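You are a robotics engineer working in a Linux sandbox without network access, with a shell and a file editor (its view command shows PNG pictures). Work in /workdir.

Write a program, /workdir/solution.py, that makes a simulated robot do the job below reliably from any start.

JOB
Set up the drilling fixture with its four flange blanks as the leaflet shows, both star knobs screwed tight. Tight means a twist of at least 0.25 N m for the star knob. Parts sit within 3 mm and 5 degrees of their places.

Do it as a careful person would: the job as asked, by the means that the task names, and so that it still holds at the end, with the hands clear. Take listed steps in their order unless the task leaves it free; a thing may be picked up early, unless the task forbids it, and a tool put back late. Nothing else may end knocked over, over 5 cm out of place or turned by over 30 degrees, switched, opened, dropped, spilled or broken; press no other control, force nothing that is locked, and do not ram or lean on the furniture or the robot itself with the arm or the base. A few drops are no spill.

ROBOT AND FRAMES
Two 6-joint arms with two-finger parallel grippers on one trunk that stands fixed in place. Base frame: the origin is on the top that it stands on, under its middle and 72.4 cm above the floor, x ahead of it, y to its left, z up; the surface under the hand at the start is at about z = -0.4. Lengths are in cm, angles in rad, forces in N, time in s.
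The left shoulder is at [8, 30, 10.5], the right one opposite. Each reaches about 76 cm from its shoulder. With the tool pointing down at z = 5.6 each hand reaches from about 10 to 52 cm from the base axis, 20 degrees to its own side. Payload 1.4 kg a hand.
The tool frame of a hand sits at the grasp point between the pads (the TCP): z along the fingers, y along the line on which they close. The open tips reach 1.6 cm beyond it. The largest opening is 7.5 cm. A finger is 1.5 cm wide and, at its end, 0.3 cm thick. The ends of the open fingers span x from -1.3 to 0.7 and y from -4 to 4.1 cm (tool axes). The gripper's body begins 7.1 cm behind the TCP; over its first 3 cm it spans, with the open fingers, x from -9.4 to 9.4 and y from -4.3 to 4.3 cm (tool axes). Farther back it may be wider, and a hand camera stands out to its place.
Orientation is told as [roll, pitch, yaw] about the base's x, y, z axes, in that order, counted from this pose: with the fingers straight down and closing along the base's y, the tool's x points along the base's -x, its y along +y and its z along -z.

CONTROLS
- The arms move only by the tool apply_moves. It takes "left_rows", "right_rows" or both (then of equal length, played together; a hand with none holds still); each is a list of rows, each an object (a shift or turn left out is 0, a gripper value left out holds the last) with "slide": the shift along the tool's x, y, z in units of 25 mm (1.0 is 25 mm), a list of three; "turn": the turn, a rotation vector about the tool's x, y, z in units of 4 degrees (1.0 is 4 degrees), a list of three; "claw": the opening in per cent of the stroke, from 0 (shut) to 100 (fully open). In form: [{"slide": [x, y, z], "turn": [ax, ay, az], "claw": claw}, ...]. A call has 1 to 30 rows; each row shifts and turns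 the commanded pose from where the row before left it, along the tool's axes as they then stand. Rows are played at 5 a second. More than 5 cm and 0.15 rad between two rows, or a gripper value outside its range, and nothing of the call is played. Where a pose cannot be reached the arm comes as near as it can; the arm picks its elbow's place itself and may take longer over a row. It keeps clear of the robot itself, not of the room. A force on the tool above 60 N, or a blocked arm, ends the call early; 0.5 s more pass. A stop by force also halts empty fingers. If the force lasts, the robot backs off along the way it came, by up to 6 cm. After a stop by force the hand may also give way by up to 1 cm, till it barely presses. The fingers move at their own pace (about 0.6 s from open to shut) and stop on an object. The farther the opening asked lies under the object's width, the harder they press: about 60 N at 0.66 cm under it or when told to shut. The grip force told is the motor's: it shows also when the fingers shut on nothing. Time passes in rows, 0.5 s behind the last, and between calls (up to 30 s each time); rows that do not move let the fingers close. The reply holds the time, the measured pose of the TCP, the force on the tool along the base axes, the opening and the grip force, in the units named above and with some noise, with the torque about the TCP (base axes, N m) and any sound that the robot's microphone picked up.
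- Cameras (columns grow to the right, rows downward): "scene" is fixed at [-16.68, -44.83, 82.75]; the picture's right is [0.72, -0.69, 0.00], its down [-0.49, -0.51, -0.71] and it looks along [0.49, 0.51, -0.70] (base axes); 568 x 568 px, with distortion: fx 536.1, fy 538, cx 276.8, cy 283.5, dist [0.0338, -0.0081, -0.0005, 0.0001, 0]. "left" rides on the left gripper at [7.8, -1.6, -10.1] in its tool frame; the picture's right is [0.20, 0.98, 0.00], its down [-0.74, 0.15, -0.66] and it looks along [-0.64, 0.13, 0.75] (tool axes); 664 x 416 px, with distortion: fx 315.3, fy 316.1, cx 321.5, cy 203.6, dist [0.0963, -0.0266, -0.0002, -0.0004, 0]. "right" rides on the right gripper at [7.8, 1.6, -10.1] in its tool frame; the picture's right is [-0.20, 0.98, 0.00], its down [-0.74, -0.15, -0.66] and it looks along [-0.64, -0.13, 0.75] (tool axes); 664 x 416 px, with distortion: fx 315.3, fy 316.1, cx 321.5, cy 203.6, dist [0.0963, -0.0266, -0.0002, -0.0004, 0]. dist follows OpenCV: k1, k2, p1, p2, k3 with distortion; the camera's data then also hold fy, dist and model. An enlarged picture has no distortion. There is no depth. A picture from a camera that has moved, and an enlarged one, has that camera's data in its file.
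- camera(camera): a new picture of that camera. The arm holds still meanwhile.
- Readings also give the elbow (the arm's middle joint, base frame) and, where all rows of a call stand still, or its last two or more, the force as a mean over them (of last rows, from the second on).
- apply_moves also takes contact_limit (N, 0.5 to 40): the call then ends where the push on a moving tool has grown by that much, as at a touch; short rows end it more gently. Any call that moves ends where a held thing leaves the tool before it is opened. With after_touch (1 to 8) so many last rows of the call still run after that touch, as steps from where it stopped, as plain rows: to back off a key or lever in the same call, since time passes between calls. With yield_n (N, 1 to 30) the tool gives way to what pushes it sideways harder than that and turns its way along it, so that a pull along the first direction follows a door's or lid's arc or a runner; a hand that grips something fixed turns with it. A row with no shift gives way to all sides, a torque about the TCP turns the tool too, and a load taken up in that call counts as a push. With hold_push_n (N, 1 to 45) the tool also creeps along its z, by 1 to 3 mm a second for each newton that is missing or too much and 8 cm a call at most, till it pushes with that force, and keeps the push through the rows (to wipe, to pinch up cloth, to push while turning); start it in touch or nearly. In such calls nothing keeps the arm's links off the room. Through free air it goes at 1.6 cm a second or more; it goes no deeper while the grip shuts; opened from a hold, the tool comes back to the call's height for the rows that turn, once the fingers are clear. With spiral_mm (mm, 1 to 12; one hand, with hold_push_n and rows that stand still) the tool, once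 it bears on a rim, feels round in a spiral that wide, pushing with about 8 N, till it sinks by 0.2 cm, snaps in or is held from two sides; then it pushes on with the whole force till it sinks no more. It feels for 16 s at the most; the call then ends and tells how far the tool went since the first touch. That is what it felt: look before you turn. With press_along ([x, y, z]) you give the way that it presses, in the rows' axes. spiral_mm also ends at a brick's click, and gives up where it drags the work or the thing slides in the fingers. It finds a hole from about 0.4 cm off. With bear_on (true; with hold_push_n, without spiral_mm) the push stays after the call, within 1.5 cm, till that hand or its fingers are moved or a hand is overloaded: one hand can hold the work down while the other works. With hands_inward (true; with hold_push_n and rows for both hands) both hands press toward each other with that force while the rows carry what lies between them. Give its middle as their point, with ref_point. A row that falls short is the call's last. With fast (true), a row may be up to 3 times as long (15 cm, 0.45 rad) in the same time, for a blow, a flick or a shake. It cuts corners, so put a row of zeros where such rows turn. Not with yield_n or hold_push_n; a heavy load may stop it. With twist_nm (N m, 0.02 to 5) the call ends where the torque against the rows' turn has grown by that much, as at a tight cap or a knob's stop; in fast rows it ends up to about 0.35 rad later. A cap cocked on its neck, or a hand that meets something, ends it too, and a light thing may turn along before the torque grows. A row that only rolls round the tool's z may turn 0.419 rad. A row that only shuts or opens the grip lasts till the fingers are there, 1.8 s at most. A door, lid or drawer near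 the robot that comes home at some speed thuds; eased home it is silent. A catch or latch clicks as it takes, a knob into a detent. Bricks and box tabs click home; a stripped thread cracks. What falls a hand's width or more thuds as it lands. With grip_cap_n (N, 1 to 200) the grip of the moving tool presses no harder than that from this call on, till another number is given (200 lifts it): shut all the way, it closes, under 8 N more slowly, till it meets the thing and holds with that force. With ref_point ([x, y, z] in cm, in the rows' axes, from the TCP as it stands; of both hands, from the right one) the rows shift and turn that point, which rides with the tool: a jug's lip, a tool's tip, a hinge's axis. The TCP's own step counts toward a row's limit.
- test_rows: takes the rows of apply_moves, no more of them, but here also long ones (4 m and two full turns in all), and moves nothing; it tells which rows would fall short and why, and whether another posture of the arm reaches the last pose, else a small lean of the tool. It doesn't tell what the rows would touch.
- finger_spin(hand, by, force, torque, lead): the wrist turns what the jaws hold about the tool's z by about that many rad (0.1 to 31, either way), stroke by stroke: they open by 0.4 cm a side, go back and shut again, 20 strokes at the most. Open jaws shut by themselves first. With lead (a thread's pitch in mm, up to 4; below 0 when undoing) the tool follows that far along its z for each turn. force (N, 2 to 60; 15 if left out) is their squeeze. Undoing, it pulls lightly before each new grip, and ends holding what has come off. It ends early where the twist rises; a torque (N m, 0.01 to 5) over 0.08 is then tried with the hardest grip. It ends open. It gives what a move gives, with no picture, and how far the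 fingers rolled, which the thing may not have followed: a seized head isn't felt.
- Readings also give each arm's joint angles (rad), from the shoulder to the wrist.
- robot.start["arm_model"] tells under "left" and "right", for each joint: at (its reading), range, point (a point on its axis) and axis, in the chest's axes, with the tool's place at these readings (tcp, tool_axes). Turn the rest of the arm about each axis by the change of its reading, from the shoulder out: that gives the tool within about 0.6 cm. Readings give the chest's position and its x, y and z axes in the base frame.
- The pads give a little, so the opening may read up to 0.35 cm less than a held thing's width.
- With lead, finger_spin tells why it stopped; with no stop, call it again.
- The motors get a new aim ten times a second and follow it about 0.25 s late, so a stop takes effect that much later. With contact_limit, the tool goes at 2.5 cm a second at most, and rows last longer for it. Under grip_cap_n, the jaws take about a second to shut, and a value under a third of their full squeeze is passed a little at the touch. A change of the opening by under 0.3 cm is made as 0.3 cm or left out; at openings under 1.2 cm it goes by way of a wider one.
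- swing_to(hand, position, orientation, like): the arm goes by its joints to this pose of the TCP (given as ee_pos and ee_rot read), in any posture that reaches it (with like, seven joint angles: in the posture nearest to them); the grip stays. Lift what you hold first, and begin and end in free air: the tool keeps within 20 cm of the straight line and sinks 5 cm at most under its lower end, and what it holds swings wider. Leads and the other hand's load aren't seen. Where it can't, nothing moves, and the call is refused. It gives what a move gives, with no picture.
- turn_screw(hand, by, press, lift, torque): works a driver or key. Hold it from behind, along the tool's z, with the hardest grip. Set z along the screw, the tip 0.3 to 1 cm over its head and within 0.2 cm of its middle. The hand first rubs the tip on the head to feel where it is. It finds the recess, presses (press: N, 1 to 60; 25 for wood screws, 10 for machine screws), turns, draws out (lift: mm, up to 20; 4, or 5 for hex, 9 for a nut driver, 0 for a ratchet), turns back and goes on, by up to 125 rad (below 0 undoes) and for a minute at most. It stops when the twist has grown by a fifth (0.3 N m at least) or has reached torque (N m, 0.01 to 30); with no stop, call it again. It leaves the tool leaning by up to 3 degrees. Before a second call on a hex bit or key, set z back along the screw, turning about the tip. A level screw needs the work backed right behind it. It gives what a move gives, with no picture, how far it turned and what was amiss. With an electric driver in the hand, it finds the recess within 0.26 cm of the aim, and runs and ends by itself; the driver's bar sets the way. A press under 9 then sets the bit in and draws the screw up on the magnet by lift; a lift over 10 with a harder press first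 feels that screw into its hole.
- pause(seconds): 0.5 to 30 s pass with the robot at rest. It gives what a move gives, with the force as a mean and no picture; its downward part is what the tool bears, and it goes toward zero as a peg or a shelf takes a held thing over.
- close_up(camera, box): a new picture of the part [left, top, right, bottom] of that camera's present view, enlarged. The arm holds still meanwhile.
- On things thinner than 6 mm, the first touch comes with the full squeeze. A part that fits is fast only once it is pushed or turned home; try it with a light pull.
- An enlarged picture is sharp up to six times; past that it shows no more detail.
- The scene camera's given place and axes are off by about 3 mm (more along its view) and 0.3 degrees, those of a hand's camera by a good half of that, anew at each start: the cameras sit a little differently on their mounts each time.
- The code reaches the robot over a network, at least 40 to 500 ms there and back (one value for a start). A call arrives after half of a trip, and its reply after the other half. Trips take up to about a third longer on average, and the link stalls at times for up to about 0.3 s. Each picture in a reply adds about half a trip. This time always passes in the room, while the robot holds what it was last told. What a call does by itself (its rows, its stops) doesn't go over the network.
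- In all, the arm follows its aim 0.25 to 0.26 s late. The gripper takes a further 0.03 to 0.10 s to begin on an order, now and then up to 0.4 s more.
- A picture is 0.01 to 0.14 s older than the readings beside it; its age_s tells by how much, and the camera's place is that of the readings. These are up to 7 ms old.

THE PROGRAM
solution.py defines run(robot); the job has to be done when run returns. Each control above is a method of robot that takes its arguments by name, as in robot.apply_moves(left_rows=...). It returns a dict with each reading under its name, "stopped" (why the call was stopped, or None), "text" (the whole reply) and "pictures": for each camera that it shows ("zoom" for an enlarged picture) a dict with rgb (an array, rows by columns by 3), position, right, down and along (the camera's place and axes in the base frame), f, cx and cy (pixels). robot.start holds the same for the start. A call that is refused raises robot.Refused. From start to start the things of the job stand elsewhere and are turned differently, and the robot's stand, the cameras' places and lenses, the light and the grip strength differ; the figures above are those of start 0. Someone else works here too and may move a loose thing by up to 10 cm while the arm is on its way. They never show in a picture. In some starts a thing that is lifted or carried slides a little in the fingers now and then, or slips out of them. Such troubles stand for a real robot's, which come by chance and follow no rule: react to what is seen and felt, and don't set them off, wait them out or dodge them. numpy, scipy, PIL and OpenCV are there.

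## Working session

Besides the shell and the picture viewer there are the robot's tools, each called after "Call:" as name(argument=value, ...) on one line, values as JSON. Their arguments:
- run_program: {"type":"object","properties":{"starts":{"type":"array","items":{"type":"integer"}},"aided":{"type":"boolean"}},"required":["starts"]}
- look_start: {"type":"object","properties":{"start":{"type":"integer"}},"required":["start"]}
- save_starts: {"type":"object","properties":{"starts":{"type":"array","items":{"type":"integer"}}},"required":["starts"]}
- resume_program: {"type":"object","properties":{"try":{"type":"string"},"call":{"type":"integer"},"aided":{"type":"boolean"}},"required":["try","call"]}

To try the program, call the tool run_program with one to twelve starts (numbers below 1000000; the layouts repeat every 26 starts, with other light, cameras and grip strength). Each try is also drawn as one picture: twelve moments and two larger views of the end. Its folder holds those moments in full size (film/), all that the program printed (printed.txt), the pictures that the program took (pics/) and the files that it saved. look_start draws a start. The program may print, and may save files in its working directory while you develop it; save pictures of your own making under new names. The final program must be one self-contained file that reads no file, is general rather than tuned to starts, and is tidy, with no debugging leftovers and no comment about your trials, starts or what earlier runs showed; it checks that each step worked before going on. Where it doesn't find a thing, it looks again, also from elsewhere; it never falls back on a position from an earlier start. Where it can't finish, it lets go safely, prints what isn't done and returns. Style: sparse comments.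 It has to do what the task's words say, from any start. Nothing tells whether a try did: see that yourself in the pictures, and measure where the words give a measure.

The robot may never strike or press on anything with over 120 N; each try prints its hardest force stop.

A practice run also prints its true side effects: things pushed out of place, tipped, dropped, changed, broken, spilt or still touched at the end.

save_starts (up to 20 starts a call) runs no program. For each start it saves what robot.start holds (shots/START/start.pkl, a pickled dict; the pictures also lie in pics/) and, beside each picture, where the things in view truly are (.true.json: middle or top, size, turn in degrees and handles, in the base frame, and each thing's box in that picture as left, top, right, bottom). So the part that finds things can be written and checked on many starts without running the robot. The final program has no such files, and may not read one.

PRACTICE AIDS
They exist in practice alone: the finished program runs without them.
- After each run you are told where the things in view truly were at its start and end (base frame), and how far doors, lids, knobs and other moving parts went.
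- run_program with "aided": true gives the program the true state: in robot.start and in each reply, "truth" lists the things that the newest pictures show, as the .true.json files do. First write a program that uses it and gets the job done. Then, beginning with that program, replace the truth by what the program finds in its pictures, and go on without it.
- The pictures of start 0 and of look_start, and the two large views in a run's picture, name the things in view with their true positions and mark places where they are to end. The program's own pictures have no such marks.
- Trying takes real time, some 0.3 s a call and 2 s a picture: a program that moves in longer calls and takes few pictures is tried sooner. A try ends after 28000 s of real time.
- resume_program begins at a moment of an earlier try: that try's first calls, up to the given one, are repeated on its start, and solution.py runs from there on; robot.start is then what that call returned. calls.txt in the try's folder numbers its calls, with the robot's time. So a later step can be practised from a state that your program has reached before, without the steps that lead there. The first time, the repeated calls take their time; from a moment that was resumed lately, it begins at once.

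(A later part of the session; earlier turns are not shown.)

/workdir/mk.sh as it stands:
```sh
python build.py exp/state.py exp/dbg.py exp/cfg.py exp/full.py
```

```bash
cd /workdir && ./mk.sh && cat exp/dbg.py exp/full.py && cat src/80_plan.py
```

```text
import re
class Dbg:
    """Logs calls and overlays while developing."""
    def __init__(s,rig,limit=1200,troubles=5):
        s.t0=time.time();s.limit=limit;s.tr=0;import builtins
        def pr(*a,**k):
            if k: return builtins.print(*a,**k)
            s.log('PRINT',*a);str(a[0]).startswith('Trying') or builtins.print(' '.join(map(str,a))[-400:]);s.tr+=str(a[0]).startswith('Trying')
            if s.tr>troubles: s.tr=-99;raise RuntimeError('too many troubles')
        globals()['print']=pr
        s.rig=rig;s.f=open('log.txt','w',buffering=1);s.n=0;s.time=0;s.k=0;s.truth=[];s.fits=[];os.makedirs('ov',exist_ok=True);np.set_printoptions(precision=3,suppress=True,linewidth=200)
        call=rig.call
        def spy(c,**k):
            r=call(c,**k);s.n+=1;s.time=r.get('time',s.time);s.truth=r.get('truth',s.truth)
            if 'time' in r: s.reply=r
            if time.time()-s.t0>s.limit: raise RuntimeError('time limit')
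            if r.get('stopped'): s.log('STOP',r['stopped'])
            for l in r.get('text','').split('\n'):
                if c!='close_up' and l and not re.match('time|(left|right)_(ee|con|mean|torq|open|grasp|joint|elb)|chest|stopped|.* joints allow|stops so far|hardest press',l): s.log('TEXT',l[:200])
            return r
        rig.call=spy
    def log(s,*a): print(s.n,'%.0fs'%s.time,*[' '.join(str(x).replace('[',' ').replace(']',';').split()) if isinstance(x,np.ndarray) else x for x in a],file=s.f)
    def show(s,view,things,text):
        sc=240/max(view.rgb.shape[:2]) if view.rgb.shape[0]==view.rgb.shape[1] else 1
        im=cv2.resize((255*(view.rgb[...,::-1]/255.)**.7).astype(np.uint8),None,fx=sc,fy=sc,interpolation=cv2.INTER_CUBIC)
        for t,c in things:
            for u in (outline(view,t.solid,t.pose,[(o.solid,o.pose) for o in c])[1]+.5)*sc-.5: cv2.circle(im,tuple(np.round(u*16).astype(int)),10,(0,255,0),-1,cv2.LINE_AA,4)
        t='%d %s'%(s.n,text);cv2.putText(im,t,(2,11),0,.4,(0,0,0),3);cv2.putText(im,t,(2,11),0,.4,(255,255,255),1)
        cv2.imwrite('ov/%04d_%s.jpg'%(s.n,text.split()[0]),im)
    def wrap(s,name,before=None,after=None,owner=None):
        f=getattr(owner,name) if owner else globals()[name]
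        def g(*a,**k):
            try: before and before(*a,**k)
            except Exception as e: s.log('HOOK',name,repr(e))
            r=f(*a,**k)
            try: after and after(r,*a,**k)
            except Exception as e: s.log('HOOK',name,repr(e))
            return r
        if owner: setattr(owner,name,g)
        else: globals()[name]=g
    def hook(s):
        L=s.log;mm=lambda e:np.r_[e[:3]*10,e[3:]/DEG].round(1)
        def rf(r,view,thing,covers,*a,**k): s.all=getattr(s,'all',[]);s.all=s.all[:1]+s.all[1:][-60:]+[r];s.V={id(x):s.V[id(x)] for x in s.all[:-1]};s.V[id(r)]=(view,covers)
        s.wrap('refit',after=rf)
        def sh(r,tag):
            v,c=s.V[id(r)];s.show(v,[(r,c)],'%s %s %.2f %.1f'%(tag,r.kind,r.score,r.shown));s.fits.append(dict(n=s.n,tag=tag,kind=r.kind,pose=r.pose,png=cv2.imencode('.png',v.rgb)[1],free=cv2.imencode('.png',v.free)[1],f=v.f,c=v.centre,vpose=v.pose))
        def spo(sv,a,t,f=globals()['spot']):
            s.all=[];p=t.centre();room=sv.room
            try: return f(sv,a,t)
            finally:
                r=([x for x in s.all if x.pose is t.pose]+s.all[:1])[0]
                L('  spot',r.kind,'%.2f %.2f'%(r.score,r.shown),'moved',(r.centre()-p).round(2),'tilt %.0f'%(angle_between(r.pose[:3,2],EZ)/DEG),'low %.2f'%(apply(r.pose,r.solid.hull)[:,2].min()-room.level));sh(r,'spot')
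        globals()['spot']=spo
        lean=lambda h:np.arctan2(-h[0,2],-h[2,2])/DEG
        def pk(sv,m): s.move=m;L('PICK',m.source.kind,m.arm.name,m.source.centre().round(1),'lean %.0f w %.1f price %.1f'%(lean(m.hold),m.width,m.price),'->',apply(inverse(s.rig.room.plate),m.target.centre()).round(1))
        s.wrap('approach',before=pk)
        def mh0(arm): s.h0=arm.held.pose
        def mh(r,arm): s.last=[f for f in s.all if f.score==arm.held.score][-1];L('  held %.2f %.2f'%(s.last.score,s.last.shown),'change',mm(np.r_[arm.held.pose[:3,3]-s.h0[:3,3],rotvec(arm.held.pose[:3,:3]@s.h0[:3,:3].T)]),'vs plan',(10*(arm.held.pose[:3,3]-s.move.hold[:3,3])).round(1),'open',arm.opening);sh(s.last,'held')
        s.wrap('measure_held',mh0,mh)
        s.wrap('settle',after=lambda r,a,p,t:L('  settle',mm(difference(p,a.pose()))),owner=Arm)
        def sp0(a,view,**k): s.p0=a.pose()
        def sp(r,a,view,**k):
            if not s.rig.room.unknown_height:
                L('    plate',r and '%.2f %d'%(r.score,r.count),'corr',mm(difference(s.p0,a.pose()))[:3],*(['off',mm(misfit(a,s.seat,s.seat.depth))] if a.held and getattr(s,'seat',0) else []))
                if not r or k.get('learn',True): s.show(view,[(t,s.rig.room.fitted) for t in fixture(s.rig.room.plate)],'plate')
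        s.wrap('sight_plate',sp0,sp,owner=Arm)
        def en(a,seat): s.seat=seat
        s.wrap('engage',en)
        def ls(r,a,by): L('  lowered %.2f'%by,mm(misfit(a,s.seat,s.seat.depth)),'F',s.reply[a.name+'_contact_force'])
        s.wrap('lower_shoulder',after=ls)
        s.moves=[]
        def pl0(a,path,*x,**k): s.m0=dict(n=s.n,arm=a.name,q0=a.q,c0=a.command,cmd=np.array(path),lead=a.lead.copy(),want=vars(s).pop('want',None),held=bool(a.held))
        s.wrap('play',pl0,lambda r,a,*x,**k:s.moves.append(dict(s.m0,q1=a.q,open=a.opening,F=a.force)),owner=Arm)
        s.wrap('move',lambda a,path,*x:setattr(s,'want',np.array(path)),owner=Arm)
        s.sh=sh;s.mm=mm
        s.wrap('push_home',after=lambda r,a,seat:L('  SEATED',seat.kind,mm(misfit(a,seat,0)),'F',s.reply[a.name+'_contact_force']))
        def ins(r,a,seat): L('  DONE %s %.2f %.2f'%(r.kind,r.score,r.shown),mm(difference(seat.pose,r.pose)));sh(r,'done')
        s.wrap('inspect',after=ins)
        s.wrap('note',after=lambda r,sv,v:L('  note',v.pose[:3,3].round(),sv.missing()),owner=Survey)
        s.wrap('reach',after=lambda r,t:L('REACH',t.arm.name,'lean %.0f stroke %.0f price %.1f gap %.2f'%(lean(t.stroke.hold),t.stroke.angle/DEG,t.stroke.price,t.gap())),owner=Turner)
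        s.wrap('swing',after=lambda r,t,a,b,*x,**k:b>a and L('  swing %.2f twist %.2f'%(b,t.twist()),t.arm.opening,t.arm.force,'off',mm(difference(t.tools(b),t.arm.pose()))),owner=Turner)
        s.wrap('travel',after=lambda r,a,*x:L('  travel',a.name,'lag',(1000*(a.command-a.q)).round()),owner=Arm)
job=run
def run(robot):
    cv2.setNumThreads(1);t0=time.time();H=SimpleNamespace(survey=None);init=Rig.__init__
    def made(rig,robot):
        init(rig,robot);H.rig=rig;H.D=D=Dbg(rig,9000,45);D.hook()
        def looked(sv,rig):
            H.survey=sv;room=rig.room;pickle.dump(dump_state(rig,sv),open('survey.pkl','wb'));D.log('SURVEY missing',sv.missing(),'real %.0f'%(time.time()-t0))
            leaf=[t for t in room.furniture if t.kind=='leaflet'][0];v=rig.overlook(leaf.centre(),24);g=np.mgrid[29.7:0:150j,-21:21:210j]
            a=sample(v.rgb,v.project(apply(leaf.pose,np.dstack([g[1],g[0],0*g[0]]))));v=rig.overlook(room.plate[:3,3],16);g=np.mgrid[0:-2.2:20j,-12.5:12.5:210j]
            b=sample(v.rgb,v.project(apply(room.plate,np.dstack([g[1],0*g[0]-8.5,g[0]]))));cv2.imwrite('leaf.jpg',np.vstack([a,b])[...,::-1])
        D.wrap('look_round',after=looked)
        D.wrap('next_move',lambda *a:pickle.dump(dump_state(rig,H.survey,False),open('s%d.pkl'%D.n,'wb')))
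    Rig.__init__=made;N=int(os.getcwd().split('start')[-1].split('_')[0]);rng=np.random.default_rng(N)
    if N in ONLY: STEPS[:]=[s for s in STEPS if s[0] in ONLY[N]]
    drops=list(DROPS.get(N,[]));eng=engage
    def dropping(arm,seat):
        if seat.kind in drops:
            drops.remove(seat.kind);arm.glide([shifted(arm.pose(),2*EZ),shifted(arm.pose(),2*EZ+about(2,rng.uniform(0,7))[0]*rng.uniform(1,3.5))]);arm.grip(arm.opening+.8);arm.grip(0);raise Trouble('TEST DROP '+seat.kind)
        eng(arm,seat)
    globals()['engage']=dropping
    slips=list(SLIPS.get(N,[]));pk=pick
    def slipping(sv,m):
        pk(sv,m);a=m.arm
        if m.source.kind in slips:
            slips.remove(m.source.kind);d=unit((m.target.centre()-a.pose()[:3,3])*[1,1,0])*rng.uniform(1,6)+rng.uniform(2,5)*EZ
            path=a.line([shifted(a.pose(),1.5*EZ)],1);a.play(a.led(path));path=a.line([shifted(a.pose(),d)],1.5)
            if a.clearance(path,a.shape(),a.room.blocks()).min()<.5 or a.solve(shifted(a.pose(),d))[1]<.05: path=[a.q]
            a.play(a.led(path),a.opening+.5);a.tracked or a.regain_track();a.grip(0);raise Trouble('TEST SLIP '+m.source.kind)
    globals()['pick']=slipping
    if N in SLIPS: Turner.tighten=lambda t:0
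    try:
        job(robot);cv2.imwrite('end.jpg',H.rig.overlook(H.rig.room.plate[:3,3]+2*EZ,15).rgb[...,::-1])
    except Exception: print(traceback.format_exc())
    if H.survey: pickle.dump(dump_state(H.rig,H.survey),open('state.pkl','wb'))
    pickle.dump(H.D.fits,open('fits.pkl','wb'));pickle.dump(H.D.moves,open('moves.pkl','wb'));T=open('log.txt').read();print('real',round(time.time()-t0),'calls',H.D.n,'troubles',T.count('Trying'),'leant',T.count('leant'),'blocked',T.count('was blocked'))


# ---------------------------------------------------------------- planning

# Width between the fingers, lowest height on the part that they may reach, greatest lean, price, roll.
GRIPS = {'pin': [(3.1, 1.55, 180, 0, 0), (1.54, 2.5, 30, 8, 0)],
         'ball': [(2.2, 1.6, 180, 0, 0), (1.77, 3.55, 90, 4, 0), (1.19, 0.05, 180, 8, 0)],
         'puck': [(2.6, 2.2, 180, 0, 0)], 'spring': [(1.8, 1.5, 110, 0, 0)],
         'flange': [(3.2, 1.15, 45, 0, 0), (5.2, 0.15, 180, 4, 0)],
         'clamp': [(2.6, 0.7, 45, 0, 0), (2.6, 1.25, 30, 4, 0), (1.3, 1.2, 30, 4, 90), (1.3, 1.2, 30, 4, -90),
                   (2.6, 0.9, 45, 4, 180)],
         'washer': [(2.5, 0.1, 110, 0, 0)], 'knob': [(3.85, 1.05, 180, 0, 0)]}
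LAYING_TILTS = {'pin': (0, 51, 128), 'ball': (0, 96), 'puck': (0, 90), 'spring': (0, 90), 'flange': (0, 55, 132),
                'clamp': (0, 50, ON_END), 'washer': (0, 50), 'knob': (0, 48, 90)}
TIP_CORNERS = np.array([(0.57, 0, 1.6), (-0.57, 0, 1.6)])
NEVER, RELAY_PRICE = 1e4, 10


def spun(pose, count):
    return pose @ frame(R=about(2, 2 * PI * np.arange(count) / count))


def upright(pose):
    return frame(pose[:3, 3], turn_onto(pose[:3, 2], EZ) @ pose[:3, :3])


@functools.lru_cache(None)
def holds(kind, awkward=False):
    """The ways to hold a part: its poses in the tool's frame, the widths to be spanned and the prices.

    Awkward holds, canted or off the middle, serve where a part is too near or too far for the others.
    """
    found = []
    cants = np.arange(-0.5, 0.51, 0.125) if awkward else [0]
    offsets = (-4.5, -2.5, 0, 2.5, 4.5) if awkward and kind == 'clamp' else [0]
    for (width, floor, most, price, roll), lean, cant, offset in itertools.product(
            GRIPS[kind], np.arange(-172.5, 181, 7.5), cants, offsets):
        if abs(lean) <= most + 8 * awkward:
            R = about(1, PI + lean * DEG)
            pad = np.array([0.2 * np.sin(lean * DEG) - 0.15, 0, 1.15])
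            pivot = pad + (0.55 - max(0.4, ((pad - TIP_CORNERS) @ R[:, 2]).max())) * R[:, 2]
            rolled = frame(1.25 * EZ, about(0, roll * DEG)) @ frame(-1.25 * EZ)
            pose = frame(pivot, R @ about(0, cant)) @ frame([offset, 0, -floor - 0.55]) @ rolled
            extra = min(abs(lean - 4) / 28, 1.8) ** 2 + 25 * abs(cant) ** 0.7 + 1.5 * abs(offset)
            found.append((pose, max(width, 2.2), price + extra))
    return tuple(np.array(column) for column in zip(*found))


class Site:
    """A pose in which a part lies or is to lie; the hand comes down on it from 'rise' above.

    The hand's margins shrink by 'leeway' at a part that has proved hard to get at.
    """
    care = 0

    def __init__(self, kind, pose, thing=None):
        self.kind, self.pose, self.thing = kind, pose, thing
        self.rise = apply(pose, SOLIDS[kind].hull)[:, 2].max() - self.centre()[2] + 2.0
        self.leeway = np.clip(0.3 * (thing.setbacks - 1), 0, 1.2) if thing else 0

    def centre(self):
        return apply(self.pose, SOLIDS[self.kind].middle)

    def poses(self):
        """The poses that are as good as this one by the part's symmetry."""
        if self.kind == 'clamp' or self.kind == 'knob' and self.thing:
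            return spun(self.pose, 2 if self.kind == 'clamp' else 8)
        axis = self.pose[:3, 2]
        level = unit(np.cross(EZ, axis) + 1e-6 * np.cross(axis, EX))
        return spun(frame(self.pose[:3, 3], np.array([np.cross(level, axis), level, axis]).T), 24)


def way_out(tools):
    """The steepest direction in which open fingers can leave what lies between them."""
    return unit(EZ - tools[..., :3, 1] * tools[..., 2:3, 1])


def crowding(spheres, blocks):
    """For each set of spheres, a price for how near it comes to the blocks."""
    low, high = spheres[..., :3].min((0, 1)), spheres[..., :3].max((0, 1))
    price = np.zeros(len(spheres))
    for block in blocks:
        centre, extent = block.pose[:3, 3], abs(block.pose[:3, :3]) @ block.half[[0, -2, -1]]
        if (centre + extent + 4 > low).all() and (centre - extent - 4 < high).all():
            near = (abs(spheres[..., :3] - centre) < extent + spheres[..., 3:] + 1.2).all(-1)
            gaps = np.full(near.shape, 1.2)
            gaps[near] = block.distance(spheres[near][:, :3]) - spheres[near][:, 3]
            gap = np.minimum(gaps.min(1), 1.2)
            price += 1.5 * (1.2 - gap) ** 2 + 150 * np.maximum(-gap, 0) + NEVER * (gap < -0.4)
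    return price


def wary_hand(opening):
    """The hand with a margin that grows away from the fingertips."""
    spheres = hand_beads(opening)
    spheres[:, 3] += 0.045 * norm(spheres[:, [0, 2]] - [0, 1.6], axis=1)
    return spheres


def price_approach(arm, tools, widths, rise, blocks, leeway=0):
    """For each tool pose, the price of coming straight down onto it."""
    path = shifted(tools[:, None], np.array([0, 0.3, 0.6, 1])[:, None] * rise * way_out(tools)[:, None])
    joints, room = arm.solve(path)
    room = (room + [0, 0.005, 0.01, 0.02]).min(1)
    price = (np.maximum(0.25 - room, 0) / 0.11) ** 2 + 600 * np.maximum(0.06 - room, 0) + NEVER * (room < 0.015)
    price += 0.15 * (joints[:, 0, 4:] ** 2).sum(1)
    sight = beads(*np.outer([0.25, 0.8], arm.calibration.mount[:3, 3] - EZ) + EZ, 0.7, 6)
    for width in set(widths):
        some = np.flatnonzero((price < NEVER) & (widths == width))
        if len(some):
            hand = wary_hand(width + 1.0) - [0, 0, 0, leeway]
            price[some] += crowding(placed(path[some], hand).reshape(len(some), -1, 4), blocks)
            some = some[price[some] < NEVER]
        if len(some):
            price[some] += np.minimum(crowding(placed(path[some], sight).reshape(len(some), -1, 4), blocks), 2.5)
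            gap = arm.body_clearance(joints[some][:, [0, 2, 3]], hand_beads(width + 1.0), blocks).min(1)
            price[some] += 3 * np.maximum(2.3 - gap, 0) ** 3 + NEVER * (gap < 0.1 - leeway)
    for failed in arm.failures:
        price += 10 * np.exp(-(norm(tools[:, :3, 3] - failed[:3, 3], axis=1) / 3) ** 2 -
                             norm(tools[:, :3, :3] - failed[:3, :3], axis=(1, 2)) ** 2 / 0.4)
    return price


def price_site(arm, site, hold_poses, widths):
    """For each way to hold the part, the least price of the site and the tool pose that has it."""
    tools = site.poses()[None] @ inverse(hold_poses)[:, None]
    prices = np.full(tools.shape[:2], NEVER)
    sensible = (tools[..., 2, 2] < -0.33) & ((abs(tools[..., 2, 1]) < 0.73) | (site.kind == 'clamp'))
    blocks = arm.room.blocks(without=[site.thing])
    prices[sensible] = price_approach(arm, tools[sensible], np.broadcast_to(widths[:, None], prices.shape)[sensible],
                                      site.rise, blocks, site.leeway) + 20 * tools[sensible][:, 2, 1] ** 2
    prices += site.care * np.maximum(tools[..., 2, 2] + 0.8, 0)
    return prices.min(1), tools[np.arange(len(tools)), prices.argmin(1)]


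def cheapest(*moves):
    return min(moves, key=lambda move: move.price)


class Planner:
    """Finds the cheapest ways to carry parts between sites in the room as it is now."""

    def __init__(self, rig, awkward=False):
        self.rig, self.room, self.awkward = rig, rig.room, awkward
        self.priced = functools.lru_cache(None)(lambda arm, site: price_site(arm, site, *holds(site.kind, awkward)[:2]))

    def carry(self, source, target):
        poses, widths, prices = holds(source.kind, self.awkward)
        best = SimpleNamespace(price=NEVER)
        for arm in self.rig.arms:
            taking, tools = self.priced(arm, source)
            some = np.argsort(prices + taking)[:min(50, (taking < 100).sum())]
            if len(some):
                total = (prices + taking)[some] + price_site(arm, target, poses[some], widths[some])[0]
                k = some[total.argmin()]
                if total.min() < best.price:
                    best = SimpleNamespace(price=total.min(), arm=arm, source=source, target=target,
                                           hold=poses[k], width=widths[k], tool=tools[k], awkward=self.awkward)
        return best

    def free_sites(self, kind, tilts, count):
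        """Poses on the bare table between the arms' bases and the furniture."""
        room, rng, solid = self.room, self.rig.random, SOLIDS[kind]
        corners = np.array([arm.true.base for arm in self.rig.arms] + [*apply(room.plate, [(-32, 4, 0), (32, 4, 0)])])
        spots = rng.dirichlet([0.8] * 4, 20 * count) @ corners * [1, 1, 0] + (room.level + 0.5) * EZ
        gaps = clearance(np.c_[spots, np.full(len(spots), solid.reach)][:, None], room.blocks()[1:], 5.0)
        reach = cdist(spots[:, :2], corners[:2, :2])
        merits = gaps + rng.uniform(0, 3, len(gaps)) - 0.4 * np.maximum(18 - reach.min(1), 0)
        merits -= (np.arange(len(gaps)) % 3 > 0) * 0.3 * np.maximum(reach.max(1) - 46, 0)
        sites = []
        for place, tilt in zip(spots[np.argsort(-merits)[:count]], itertools.cycle(tilts)):
            R = about(2, rng.uniform(0, 2 * PI)) @ tilted(kind, tilt)
            sites.append(Site(kind, frame(place - R @ solid.middle * [1, 1, 0] - (solid.hull @ R[2]).min() * EZ, R)))
        return sites

    def relay(self, source, seats, then):
        """The move to a place on the table from which the part is easier to fit."""
        tilt = angle_between(source.pose[:3, 2], EZ) / DEG
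        tilts = [t for t in LAYING_TILTS[source.kind] if tilt - 105 < t < tilt + 20 or t == 51]
        best = SimpleNamespace(price=NEVER)
        for site in self.free_sites(source.kind, tilts, 24 * len(tilts)):
            move = self.carry(source, site)
            if move.price < best.price - 2:
                onward = min(then.carry(seat, site).price for seat in seats)
                hope = 60 - 20 * site.pose[2, 2] + 0.2 * norm(site.centre() - seats[0].centre())
                move.price += min(onward, hope) + 4 * (site.kind == 'pin' and site.pose[2, 2] > 0.9)
                best = cheapest(best, move)
        best.price += RELAY_PRICE
        return best
```

```bash
cd /workdir && cat src/90_job.py src/95_run.py src/60_arm.py
```

```text
# ---------------------------------------------------------------- the job

# The leaflet's steps: part, places, height above the plate, and the seat's depth and slack.
STEPS = [('pin', PIN_HOLES, -1.4, 1.4, 0), ('ball', [BALL_HOLE], -1.4, 1.4, 0), ('puck', [PUCK_HOLE], -1.4, 1.4, 0),
         ('spring', STUDS, 0, STUD_HEIGHT, 0.45), ('flange', PIN_HOLES, 1.0, 1.3, 0.05),
         ('clamp', STUDS, 2.6, STUD_HEIGHT - 3.2, 0.05), ('washer', STUDS, 4.5, STUD_HEIGHT - 4.5, 0.35),
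         ('knob', STUDS, THREAD_START, STUD_HEIGHT - THREAD_START, 0.1)]


def next_move(survey, seats):
    """The best move toward filling the seats: straight there, by way of the table, or of a part that is in the way."""
    rig = survey.rig
    planner, loose = Planner(rig), [site_of(rig.room, thing) for thing in rig.room.loose]
    sources = [site for site in loose if site.kind == seats[0].kind]
    sources = [site for site in sources if rig.room.over_plate(site.centre())] or sources
    if not sources:
        raise Trouble('no %s is to be found' % seats[0].kind)
    moves = [[planner.carry(source, seat) for seat in seats] for source in sources]
    pairs = zip(*linear_sum_assignment([[min(move.price, 40) for move in row] for row in moves]))
    best = min((moves[i][j] for i, j in pairs),
               key=lambda move: move.price + 2 * (move.price < NEVER and move.arm.parked))
    if best.price > 22:
        best = cheapest(best, *(planner.relay(source, seats, planner) for source in sources))
    if best.price > 30:
        best = cheapest(best, *(Planner(rig, awkward=True).relay(source, seats, planner) for source in sources))
    if best.price > 90:
        for site in loose:
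            if 0 < min(norm(site.centre() - other.centre()) for other in sources + seats) < SOLIDS[site.kind].reach + 5:
                targets = planner.free_sites(site.kind, LAYING_TILTS[site.kind], 12)
                move = cheapest(*(planner.carry(site, target) for target in targets))
                move.price += 70
                best = cheapest(best, move)
    if best.price >= NEVER:
        for source in sources:
            source.thing.setbacks += 1
            if source.thing.weight < survey.SETTLED or source.thing.setbacks > 5:
                survey.refute(source.thing)
        raise Trouble('no %s can be taken to its place' % seats[0].kind)
    return best


def lay_aside(survey, arm):
    sites = Planner(arm.rig).free_sites(arm.held.kind, LAYING_TILTS[arm.held.kind], 40)
    put_down(survey, arm, min(sites, key=lambda site: price_site(
        arm, site, arm.held.pose[None], np.array([arm.opening]))[0][0] - 3 * site.pose[2, 2]), check=False)


def recover(survey, arm):
    """After a mishap: looks for a part that the hand has lost, or lays down one that it still has."""
    if arm.holds_on():
        lay_aside(survey, arm)
    elif arm.held:
        kind, arm.held, pose = arm.held.kind, None, arm.pose()
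        survey.doubt(pose[:3, 3], 11)
        arm.rise_to(max(arm.room.level + 7.5, pose[2, 3] + 0.5))
        arm.travel(arm.q, arm.STROKE)
        survey.note(arm.look())
        survey.complete([kind], 5)


def fill(survey, seats):
    """Fits parts to the seats of one step, and strikes those off that are done."""
    rig, vain_searches = survey.rig, 0
    for _ in range(4 * len(seats) + 24):
        try:
            for arm in rig.arms:
                recover(survey, arm)
            for seat, thing in itertools.product(list(seats), rig.room.loose):
                if seat.holds(thing) and seat in seats:
                    rig.room.fitted.append(Thing(seat.kind, seat.pose))
                    survey.forget(thing)
                    seats.remove(seat)
            if not seats:
                return
            if not any(thing.kind == seats[0].kind and thing.weight > survey.SURE for thing in rig.room.loose):
                vain_searches += not survey.complete([seats[0].kind])
            if vain_searches > 8:
                break
            move = next_move(survey, seats)
            move.arm.failures.append(move.tool)
            if approach(survey, move):
                pick(survey, move)
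                if move.target in seats:
                    fit(survey, move.arm, move.target)
                    seats.remove(move.target)
                else:
                    put_down(survey, move.arm, move.target)
            move.arm.failures.pop()
        except Trouble as trouble:
            print('Trying again:', trouble)
    if seats:
        raise Trouble('a %s could not be fitted' % seats[0].kind)


def stand_clear(survey, arm):
    """Lays down what the hand still holds and takes the arm out of the way."""
    for _ in range(3):
        with contextlib.suppress(Trouble):
            if arm.holds_on():
                lay_aside(survey, arm)
            if not arm.parked:
                arm.park()


def run(robot):
    rig, survey, tight = Rig(robot), None, 0
    try:
        survey = look_round(rig)
        for kind, places, *measures in STEPS:
            fill(survey, [Seat(rig.room.plate, kind, at, *measures) for at in places])
        for knob in [thing for thing in rig.room.fitted if thing.kind == 'knob']:
            print('A star knob is tight at %.2f N m.' % Turner(rig, knob).tighten())
            tight += 1
    except Trouble as trouble:
        left = {kind: count - sum(thing.kind == kind for thing in rig.room.fitted) for kind, count in COUNTS.items()}
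        print('Stopped: %s.' % trouble)
        print('Not done:', ', '.join(['fit %d x %s' % (count, kind) for kind, count in left.items() if count] +
                                     ['tighten %d x knob' % (COUNTS['knob'] - tight)]))
    for arm in rig.arms:
        stand_clear(survey, arm)


def fewest_joints(J, off, choices):
    """Joints move in jerks, so a small error is left to few of them, and to those with short levers."""
    for joints in choices:
        A = J[:, joints]
        x = np.linalg.solve(A.T @ A + np.eye(len(joints)) / 0.15 ** 2, A.T @ off)
        if norm(off - A @ x) < 0.8 and abs(x).max() < 0.06:
            break
    return np.eye(6)[:, joints] @ x


class Arm:
    """Joint angles are those that the robot reads; poses are the true ones."""
    STROKE = 7.5
    FRICTION = np.array([0.006, 0.004, 0.004, 0.012, 0.012, 0.011])
    LOAD_FRICTION = np.array([0, 0.0021, 0.0021, 0.005, 0.01, 0])
    STIFFNESS = np.array([8000, 8000, 8000, 1000, 1000, 1000])
    WORKING, FOLDED = np.array([[0, 0.5, 1.4, 1.2, 0, 0], [0, -0.5, 2.0, 1.45, 0, 0]])

    def __init__(self, rig, name):
        start = rig.robot.start
        self.rig, self.room, self.name, self.other = rig, rig.room, name, None
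        self.nominal = Kinematics(start['arm_model'][name], start['chest position'])
        self.side = np.sign(self.nominal.base[1])
        self.q, self.heading = self.nominal.from_reading(start[name + '_joint angles']), np.zeros(6)
        self.read(start)
        mount = inverse(self.nominal.tool(self.q)) @ camera_pose(start['pictures'][name])
        self.calibration = Calibration(self.nominal, mount)
        self.true = self.calibration.kinematics
        self.command, self.tracked = self.q, False
        self.lead = np.outer([-1, 1], np.ones(6))
        self.bias = np.zeros(6)
        self.held, self.parked, self.failures = None, False, []
        self.rest = self.resting_postures()[0]

    def read(self, reply):
        q = self.nominal.from_reading(reply[self.name + '_joint angles'])
        tool = self.nominal.tool(q)
        R = Rotation.from_euler('xyz', reply[self.name + '_ee_rot']).as_matrix() @ TOOL_DOWN
        off = np.r_[reply[self.name + '_ee_pos'] - tool[:3, 3], rotvec(R @ tool[:3, :3].T)]
        J = self.nominal.jacobian(q, tool[:3, 3])
        q = q + J.T @ np.linalg.solve(J @ J.T + np.diag([600] * 3 + [1] * 3), off)
        self.heading = np.clip(self.heading + (q - self.q) / 0.006, -1, 1)
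        self.q, self.opening = q, reply[self.name + '_opening']
        self.force, self.torque = reply[self.name + '_contact_force'], reply[self.name + '_torque']

    def error(self, q, heading=np.zeros(6)):
        return self.calibration.error(self.calibration.causes(q, heading)) + self.bias

    def pose(self):
        return self.true.tool(self.q + self.error(self.q, self.heading))

    def jacobian(self, point):
        return self.true.jacobian(self.q + self.error(self.q, self.heading), point)

    def solve(self, poses):
        """Rough joint angles for any array of poses, and their distance from the limits."""
        q, room = self.true.solve(poses)
        q = q - self.error(self.WORKING)
        bend = np.where(room < -0.15, room, q[..., 2] - Kinematics.FORE_BEND - 0.22)
        return q, np.minimum(np.minimum(q - self.true.low, self.true.high - q).min(-1), bend)

    def joints_for(self, pose):
        true = self.true.solve(pose)[0]
        q = true - self.error(self.q, self.heading)
        return true - self.error(q, np.clip(self.heading + (q - self.q) / 0.006, -1, 1))

    def holds_on(self):
        return self.held is not None and self.opening > 0.7 * self.held.width

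    def shape(self):
        load = [carried(self.held.solid, self.held.pose)] if self.held else []
        return np.vstack([hand_beads(self.opening), *load])

    def spheres(self, q):
        links = self.true.links(q + self.error(self.WORKING))
        return np.concatenate([placed(T, shape) for T, shape in zip(links, LINKS + [HAND_ROUGHLY])], -2)

    def body_clearance(self, joints, shape, blocks, other=None):
        """How far the links stay from the blocks, and links and hand from the rest of the robot."""
        upper, fore, wrist, tool = self.true.links(joints + self.error(self.WORKING))
        links = np.concatenate([placed(upper, LINKS[0][-1:]), placed(fore, LINKS[1]), placed(wrist, LINKS[2])], -2)
        robot = np.vstack([self.room.pole(), self.other.spheres(self.other.rest if other is None else other)])
        own = clearance(placed(inverse(upper) @ tool, shape), UPPER_ARM) + 1.0
        outer = gap_between(np.concatenate([links, placed(tool, shape)], -2), robot) - 0.3
        upper, _, _, tool = self.nominal.links(joints)
        as_read = np.minimum(clearance(placed(inverse(upper) @ tool, shape), UPPER_ARM),
                             clearance(placed(tool, shape), ARM_BASES))
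        return np.min([clearance(links, blocks), outer, own, as_read + 0.3], axis=0)

    def clearance(self, joints, shape, blocks, other=None):
        hand = placed(self.true.tool(joints + self.error(self.WORKING)), shape)
        return np.minimum(clearance(hand, blocks), self.body_clearance(joints, shape, blocks, other))

    def rows_to(self, path):
        rows, last = [], self.command
        for q in path:
            tools = self.nominal.tool(np.linspace(last, q, 6))
            moves = np.array([difference(a, b) for a, b in zip(tools, tools[1:])])
            count = int(5 * max(norm(moves[:, :3], axis=1).max() / 4.6, norm(moves[:, 3:], axis=1).max() / 0.14)) + 1
            between = np.linspace(last, q, count + 1)
            tools = self.nominal.tool(between)
            for a, b, end in zip(tools, tools[1:], between[1:]):
                d = difference(a, b)
                rows.append(({'slide': (d[:3] / 2.5).tolist(), 'turn': (d[3:] / DEG / 4).tolist()}, end))
            last = q
        return rows

    def regain_track(self):
        """Rows are steps from the commanded pose, which a stop or a swerve can shift; this sets it anew."""
        q = np.clip(self.q + self.sag(self.q) - [0, 0.03, 0, 0, 0, 0], self.true.low + 0.02, self.true.high - 0.02)
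        tool = self.nominal.tool(q)
        angles = Rotation.from_matrix(tool[:3, :3] @ TOOL_DOWN).as_euler('xyz')
        with contextlib.suppress(Trouble):
            if not self.rig.call('swing_to', hand=self.name, position=tool[:3, 3].tolist(), orientation=angles.tolist(),
                                 like=self.nominal.to_reading(q))['stopped']:
                self.command, self.tracked = q, True
                self.lead += np.clip(self.lead.mean(0), -0.3, 0.3) - self.lead.mean(0)

    def play(self, path, opening=None, still=3, **options):
        """Commands the joints through the path; returns why the robot stopped early, if it did."""
        rows = self.rows_to([*path] + [path[-1]] * still)
        if opening is not None:
            rows[0][0]['claw'] = float(np.clip(100 * opening / self.STROKE, 0, 100))
        for first in range(0, len(rows), 30):
            batch, ends = zip(*rows[first:first + 30])
            reply = self.rig.call('apply_moves', **{self.name + '_rows': list(batch)}, **options)
            if reply['stopped']:
                return reply['stopped']
            if 'out of reach' not in reply['text']:
                self.command = ends[-1]
        return None

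    def friction(self, q):
        """How far the joints trail their commands."""
        return self.FRICTION + self.LOAD_FRICTION * abs(self.nominal.weight_torques(q))

    def sag(self, q):
        """How far the joints give under the held part."""
        if not self.held:
            return np.zeros(6)
        levers = self.nominal.jacobian(q, apply(self.nominal.tool(q), self.held.centre()))[2]
        return WEIGHTS[self.held.kind] * levers / self.STIFFNESS

    def led(self, path):
        """The commands that draw the joints along the path against their friction and load."""
        way = np.clip(np.diff(np.vstack([self.q, path]), axis=0) / 0.001, -1, 1)
        leads = (self.lead.mean(0) + way * (self.lead[1] - self.lead[0]) / 2) * [self.friction(q) for q in path]
        return np.clip(path + leads + [self.sag(q) for q in path], self.true.low + 0.002, self.true.high - 0.002)

    def move(self, path, opening=None):
        """Takes the joints through free air, and learns from where they stop how far to lead them."""
        start, last = self.q, np.diff(np.vstack([self.q, path]), axis=0)[-1]
        stopped = self.play(self.led(np.array(path)), opening)
        off = difference(*self.nominal.tool([self.q, path[-1]]))
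        if stopped or norm(off[:3]) > 2.5 or norm(off[3:]) > 0.1 or abs(self.q - path[-1]).max() > 0.2:
            self.tracked = False
            raise Trouble('the %s arm fell short (%s)' % (self.name, stopped))
        misses = np.clip((path[-1] - self.q) / self.friction(self.q), -0.6, 0.6)
        for j in np.flatnonzero(abs(last) > 0.001):
            self.lead[int(last[j] > 0), j] += misses[j] * (0.35 if abs(self.q[j] - start[j]) > 0.0015 else 0.7)
        self.lead = np.clip(self.lead, [[-2.4], [0.1]], [[-0.1], [2.4]])

    def line(self, poses, step):
        path = []
        for a, b in zip([self.pose(), *poses], poses):
            d = difference(a, b)
            count = int(max(norm(d[:3]) / step, norm(d[3:]) / 0.12)) + 1
            path += [self.joints_for(blend(a, b, (k + 1) / count)) for k in range(count)]

    def glide(self, poses, step=1.0, free=True):
        """Takes the hand along straight lines through the poses."""
        path = self.line(poses, step)
        if free:
            self.move(path)
        elif stopped := self.play(self.led(path)):
            raise Trouble('the %s hand was held up (%s)' % (self.name, stopped))

    def rise_to(self, height):
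        self.glide([shifted(self.pose(), max(height - self.pose()[2, 3], 0) * EZ)], free=False)

    def settle(self, pose, allowed):
        """Takes the hand to a pose, and trims it until it is about that near or rests on something just short of it."""
        gaps, lead = [0], self.lead.copy()
        self.glide([pose], 0.4)
        for attempt in range(9):
            now, scale = self.pose(), np.repeat([allowed, 0.04], 3) * (1 + (attempt / 5) ** 2)
            off = np.r_[pose[:3, 3] - now[:3, 3], rotvec(pose[:3, :3] @ now[:3, :3].T)] / scale
            if norm(off) < 1.2:
                return
            gaps.append(norm(pose[:3, 3] - now[:3, 3]))
            if min(gaps[-2:]) > 1.0 or attempt > 3 and np.ptp(gaps[-5:]) < 0.25 * gaps[-1]:
                break
            self.move([self.q + fewest_joints(self.jacobian(now[:3, 3]) / scale[:, None], off, (
                [3], [4], [3, 4], [1], [1, 3], [1, 4], [1, 3, 4], [0, 1, 3, 4, 5], range(6)))])
        self.lead = lead
        if norm(difference(self.pose(), pose)[:3]) > 0.55:
            raise Trouble('the %s hand does not get there' % self.name)

    def grip(self, opening, **options):
        self.play(self.led([self.q]), opening, **options)

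    def travel(self, goal, opening=None):
        self.parked = False
        if not self.tracked:
            self.regain_track()
        shape = self.shape() if opening is None else np.vstack([self.shape(), hand_beads(opening)])
        path = Router(self, goal, shape).waypoints()
        before = np.vstack([self.q, path])[-2]
        easing = goal + (before - goal) * min(0.5, 0.03 / max(abs(before - goal).max(), 1e-6))
        self.bias = np.zeros(6)
        self.move(np.vstack([path[:-1], easing, goal]), opening)

    def resting_postures(self):
        """Postures out of the way and clear of the wall, those that hide the least of the table first."""
        spots = np.array([(x, y, 0) for x in range(8, 60, 4) for y in range(-62, 63, 4)], float)
        weights = np.exp(-((spots[:, 0] - 35) / 22) ** 2 - (spots[:, 1] / 45) ** 2)
        eye = self.rig.scene.pose[:3, 3]

        def cost(q):
            spheres = self.spheres(q)
            offsets = spheres[:, :3] - eye
            hidden = (norm(offsets, axis=1) ** 2 - (unit(spots - eye) @ offsets.T) ** 2 < spheres[:, 3] ** 2).any(1)
            return weights @ hidden + 3 * abs(q[0]) - 10 * clearance(spheres, self.room.walls())

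        bends = [self.FOLDED[1:4], (-0.3, 1.85, 1.3), (0.3, 1.25, 1.3)]
        postures = [np.array([self.side * yaw, *bend, 0, 0]) for yaw in (0.9, 1.3, 1.7, 2.1)
                    for bend in (bends if self.room.walls() or yaw > 2 else bends[:1])]
        return sorted(postures, key=cost)

    def park(self):
        self.travel(self.rest)
        self.parked = True

    def viewpoints(self, point, near, far, count=300):
        """Postures from which the hand camera looks down at the point."""
        rng = self.rig.random
        bearing = np.arctan2(*(point - self.true.base)[1::-1])
        pitch, swing, roll = rng.uniform([-0.75, -0.5, -1.9], [0.45, 0.5, 1.9], (count, 3)).T
        R = about(2, bearing) @ about(1, pitch) @ about(0, swing) @ about(2, roll) @ TOOL_DOWN
        mount = self.calibration.mount
        sight = mount[:3, :3] @ unit([0, -0.33, 1])
        aims = mount[:3, 3] + rng.uniform(near, far, (count, 1)) * sight
        joints, room = self.solve(frame(point - (R @ aims[..., None])[..., 0], R))
        joints = joints[(room > 0.06) & ((R @ sight)[:, 2] < -0.62)]
        return joints[self.clearance(joints, self.shape(), self.room.blocks() + [slab(400, 400, -9, 4.5)]) > 2]

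    def masked(self, view, before=None):
        for piece in finger_pieces(self.opening):
            view.hide(apply(view.pose @ inverse(self.calibration.mount), piece))
        self.rig.mask_robot(view, [self.other], before)
        return view

    def outlook(self, q):
        """What the hand camera would have in view in a posture."""
        view = blank_view(self.rig.robot.start['pictures'][self.name])
        view.pose = self.true.tool(q + self.error(q)) @ self.calibration.mount
        return self.masked(view)

    def look(self, point=None, radius=0):
        """A picture of all that the hand camera sees, or of the surroundings of a point."""
        return self.masked(self.rig.picture(self.name, self.pose() @ self.calibration.mount, point, radius), point)

    def calibrate_mount(self, views):
        lines = [(np.array(line) + [0, self.opening / 2, 0]) * [1, side, 1]
                 for line in FINGER_RIDGES for side in (1, -1)]
        ridges, mount = Ridges(lines, 0.2), self.calibration.given_mount
        views = [View(view.rgb, view.f, view.centre, mount) for view in views]
        fit = fit_edges(lambda x: [(view, nudged(mount, x), ridges, np.eye(4), ()) for view in views],
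                        Calibration.SIGMA[Calibration.MOUNT], 6)
        if fit.score > 0.5:
            self.calibration.add_mount(fit)

    def sight_plate(self, view, learn=True, extra=()):
        """Corrects the view and the calibration by the plate that it shows."""
        room, held = self.room, [Thing(self.held.kind, self.pose() @ self.held.pose)] if self.held else []
        marks = [Thing(t.kind, t.pose, LANDMARKS[t.kind]) for t in room.fitted if t.kind in LANDMARKS]
        covers = [t for t in room.fitted if t.kind not in LANDMARKS and t not in extra] + [*held, *extra]
        sigma = 5 * np.sqrt(np.diag(self.calibration.doubt(self.q)))
        fit = locate_camera(view, fixture(room.plate) + marks, covers, sigma)
        if fit.merit < 0.48 or fit.count < 25:
            return None
        view.pose = fit.camera
        if learn:
            self.calibration.add(self.q, self.heading, view.pose, fit.spread)
            self.bias = np.zeros(6)
        camera, scatter = self.pose() @ self.calibration.mount, 4 * Calibration.SCATTER
        step = scatter @ np.linalg.solve(scatter + fit.spread / 4, difference(camera, view.pose))
        self.bias = self.bias + np.linalg.solve(self.jacobian(camera[:3, 3]), np.kron(np.eye(2), camera[:3, :3]) @ step)
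        return fit

    def calibrate(self):
        views = []
        choices = list(self.viewpoints(self.room.plate[:3, 3], 22, 44, 600)[:120])
        for _ in range(12):
            if len(views) == 6 or not choices:
                break
            gains = [np.linalg.slogdet(self.calibration.doubt(q))[1] - 0.5 * abs(q - self.q).max() for q in choices]
            with contextlib.suppress(Trouble):
                self.travel(choices.pop(int(np.argmax(gains))), self.STROKE)
                view = self.look()
                if self.sight_plate(view):
                    views.append(view)
        if len(views) < 3:
            raise Trouble('the %s hand camera cannot make out the plate' % self.name)
        self.calibrate_mount(views[:3])
        return views


class Rig:
    def __init__(self, robot):
        self.robot, self.room, self.random = robot, Room(), np.random.default_rng(0)
        self.scene = blank_view(robot.start['pictures']['scene'])
        self.arms = [Arm(self, 'left'), Arm(self, 'right')]
        self.arms[0].other, self.arms[1].other = self.arms[::-1]

    def call(self, control, **arguments):
        try:
            reply = getattr(self.robot, control)(**arguments)
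        except self.robot.Refused as refusal:
            raise Trouble('%s was refused: %s' % (control, refusal))
        for arm in self.arms:
            if arm.name + '_ee_pos' in reply:
                arm.read(reply)
            if reply.get('stopped') or arm.name + ' hand out of reach' in reply.get('text', ''):
                arm.command, arm.tracked = arm.q, False
        return reply

    def picture(self, camera, pose, point=None, radius=0):
        whole = self.robot.start['pictures'][camera]
        size = np.array(whole['rgb'].shape[1::-1], float)
        box = np.r_[0, 0, size]
        if point is not None:
            local = apply(inverse(pose), point)
            half = np.minimum(max(whole['f'] * radius / max(local[2], 1), size[0] / 12), size / 2)
            middle = np.clip([whole['cx'], whole['cy']] + whole['f'] * local[:2] / max(local[2], 1), half, size - half)
            box = np.r_[np.ceil(middle - half), np.floor(middle + half)]
        zoom = self.call('close_up', camera=camera, box=box.tolist())['pictures']['zoom']
        return View(zoom['rgb'], zoom['f'], (zoom['cx'], zoom['cy']), pose)

    def mask_robot(self, view, arms, before=None):
        """Blanks out the robot, or as much of it as is nearer than a point."""
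        spheres = np.vstack([self.room.pole()] + [arm.spheres(arm.q) for arm in arms])
        if before is not None:
            spheres = spheres[(spheres[:, :3] - before) @ (before - view.pose[:3, 3]) < 0]
        for centre, radius in zip(spheres[:, :3], spheres[:, 3] + 0.7):
            view.hide(centre + circle(radius, 0, 9)[0] @ turn_onto(EZ, unit(centre - view.pose[:3, 3])).T)

    def overlook(self, point=None, radius=0):
        view = self.picture('scene', self.scene.pose, point, radius)
        self.mask_robot(view, self.arms)
        return view

    def use(self, arm):
        if not arm.other.parked:
            arm.other.park()
```

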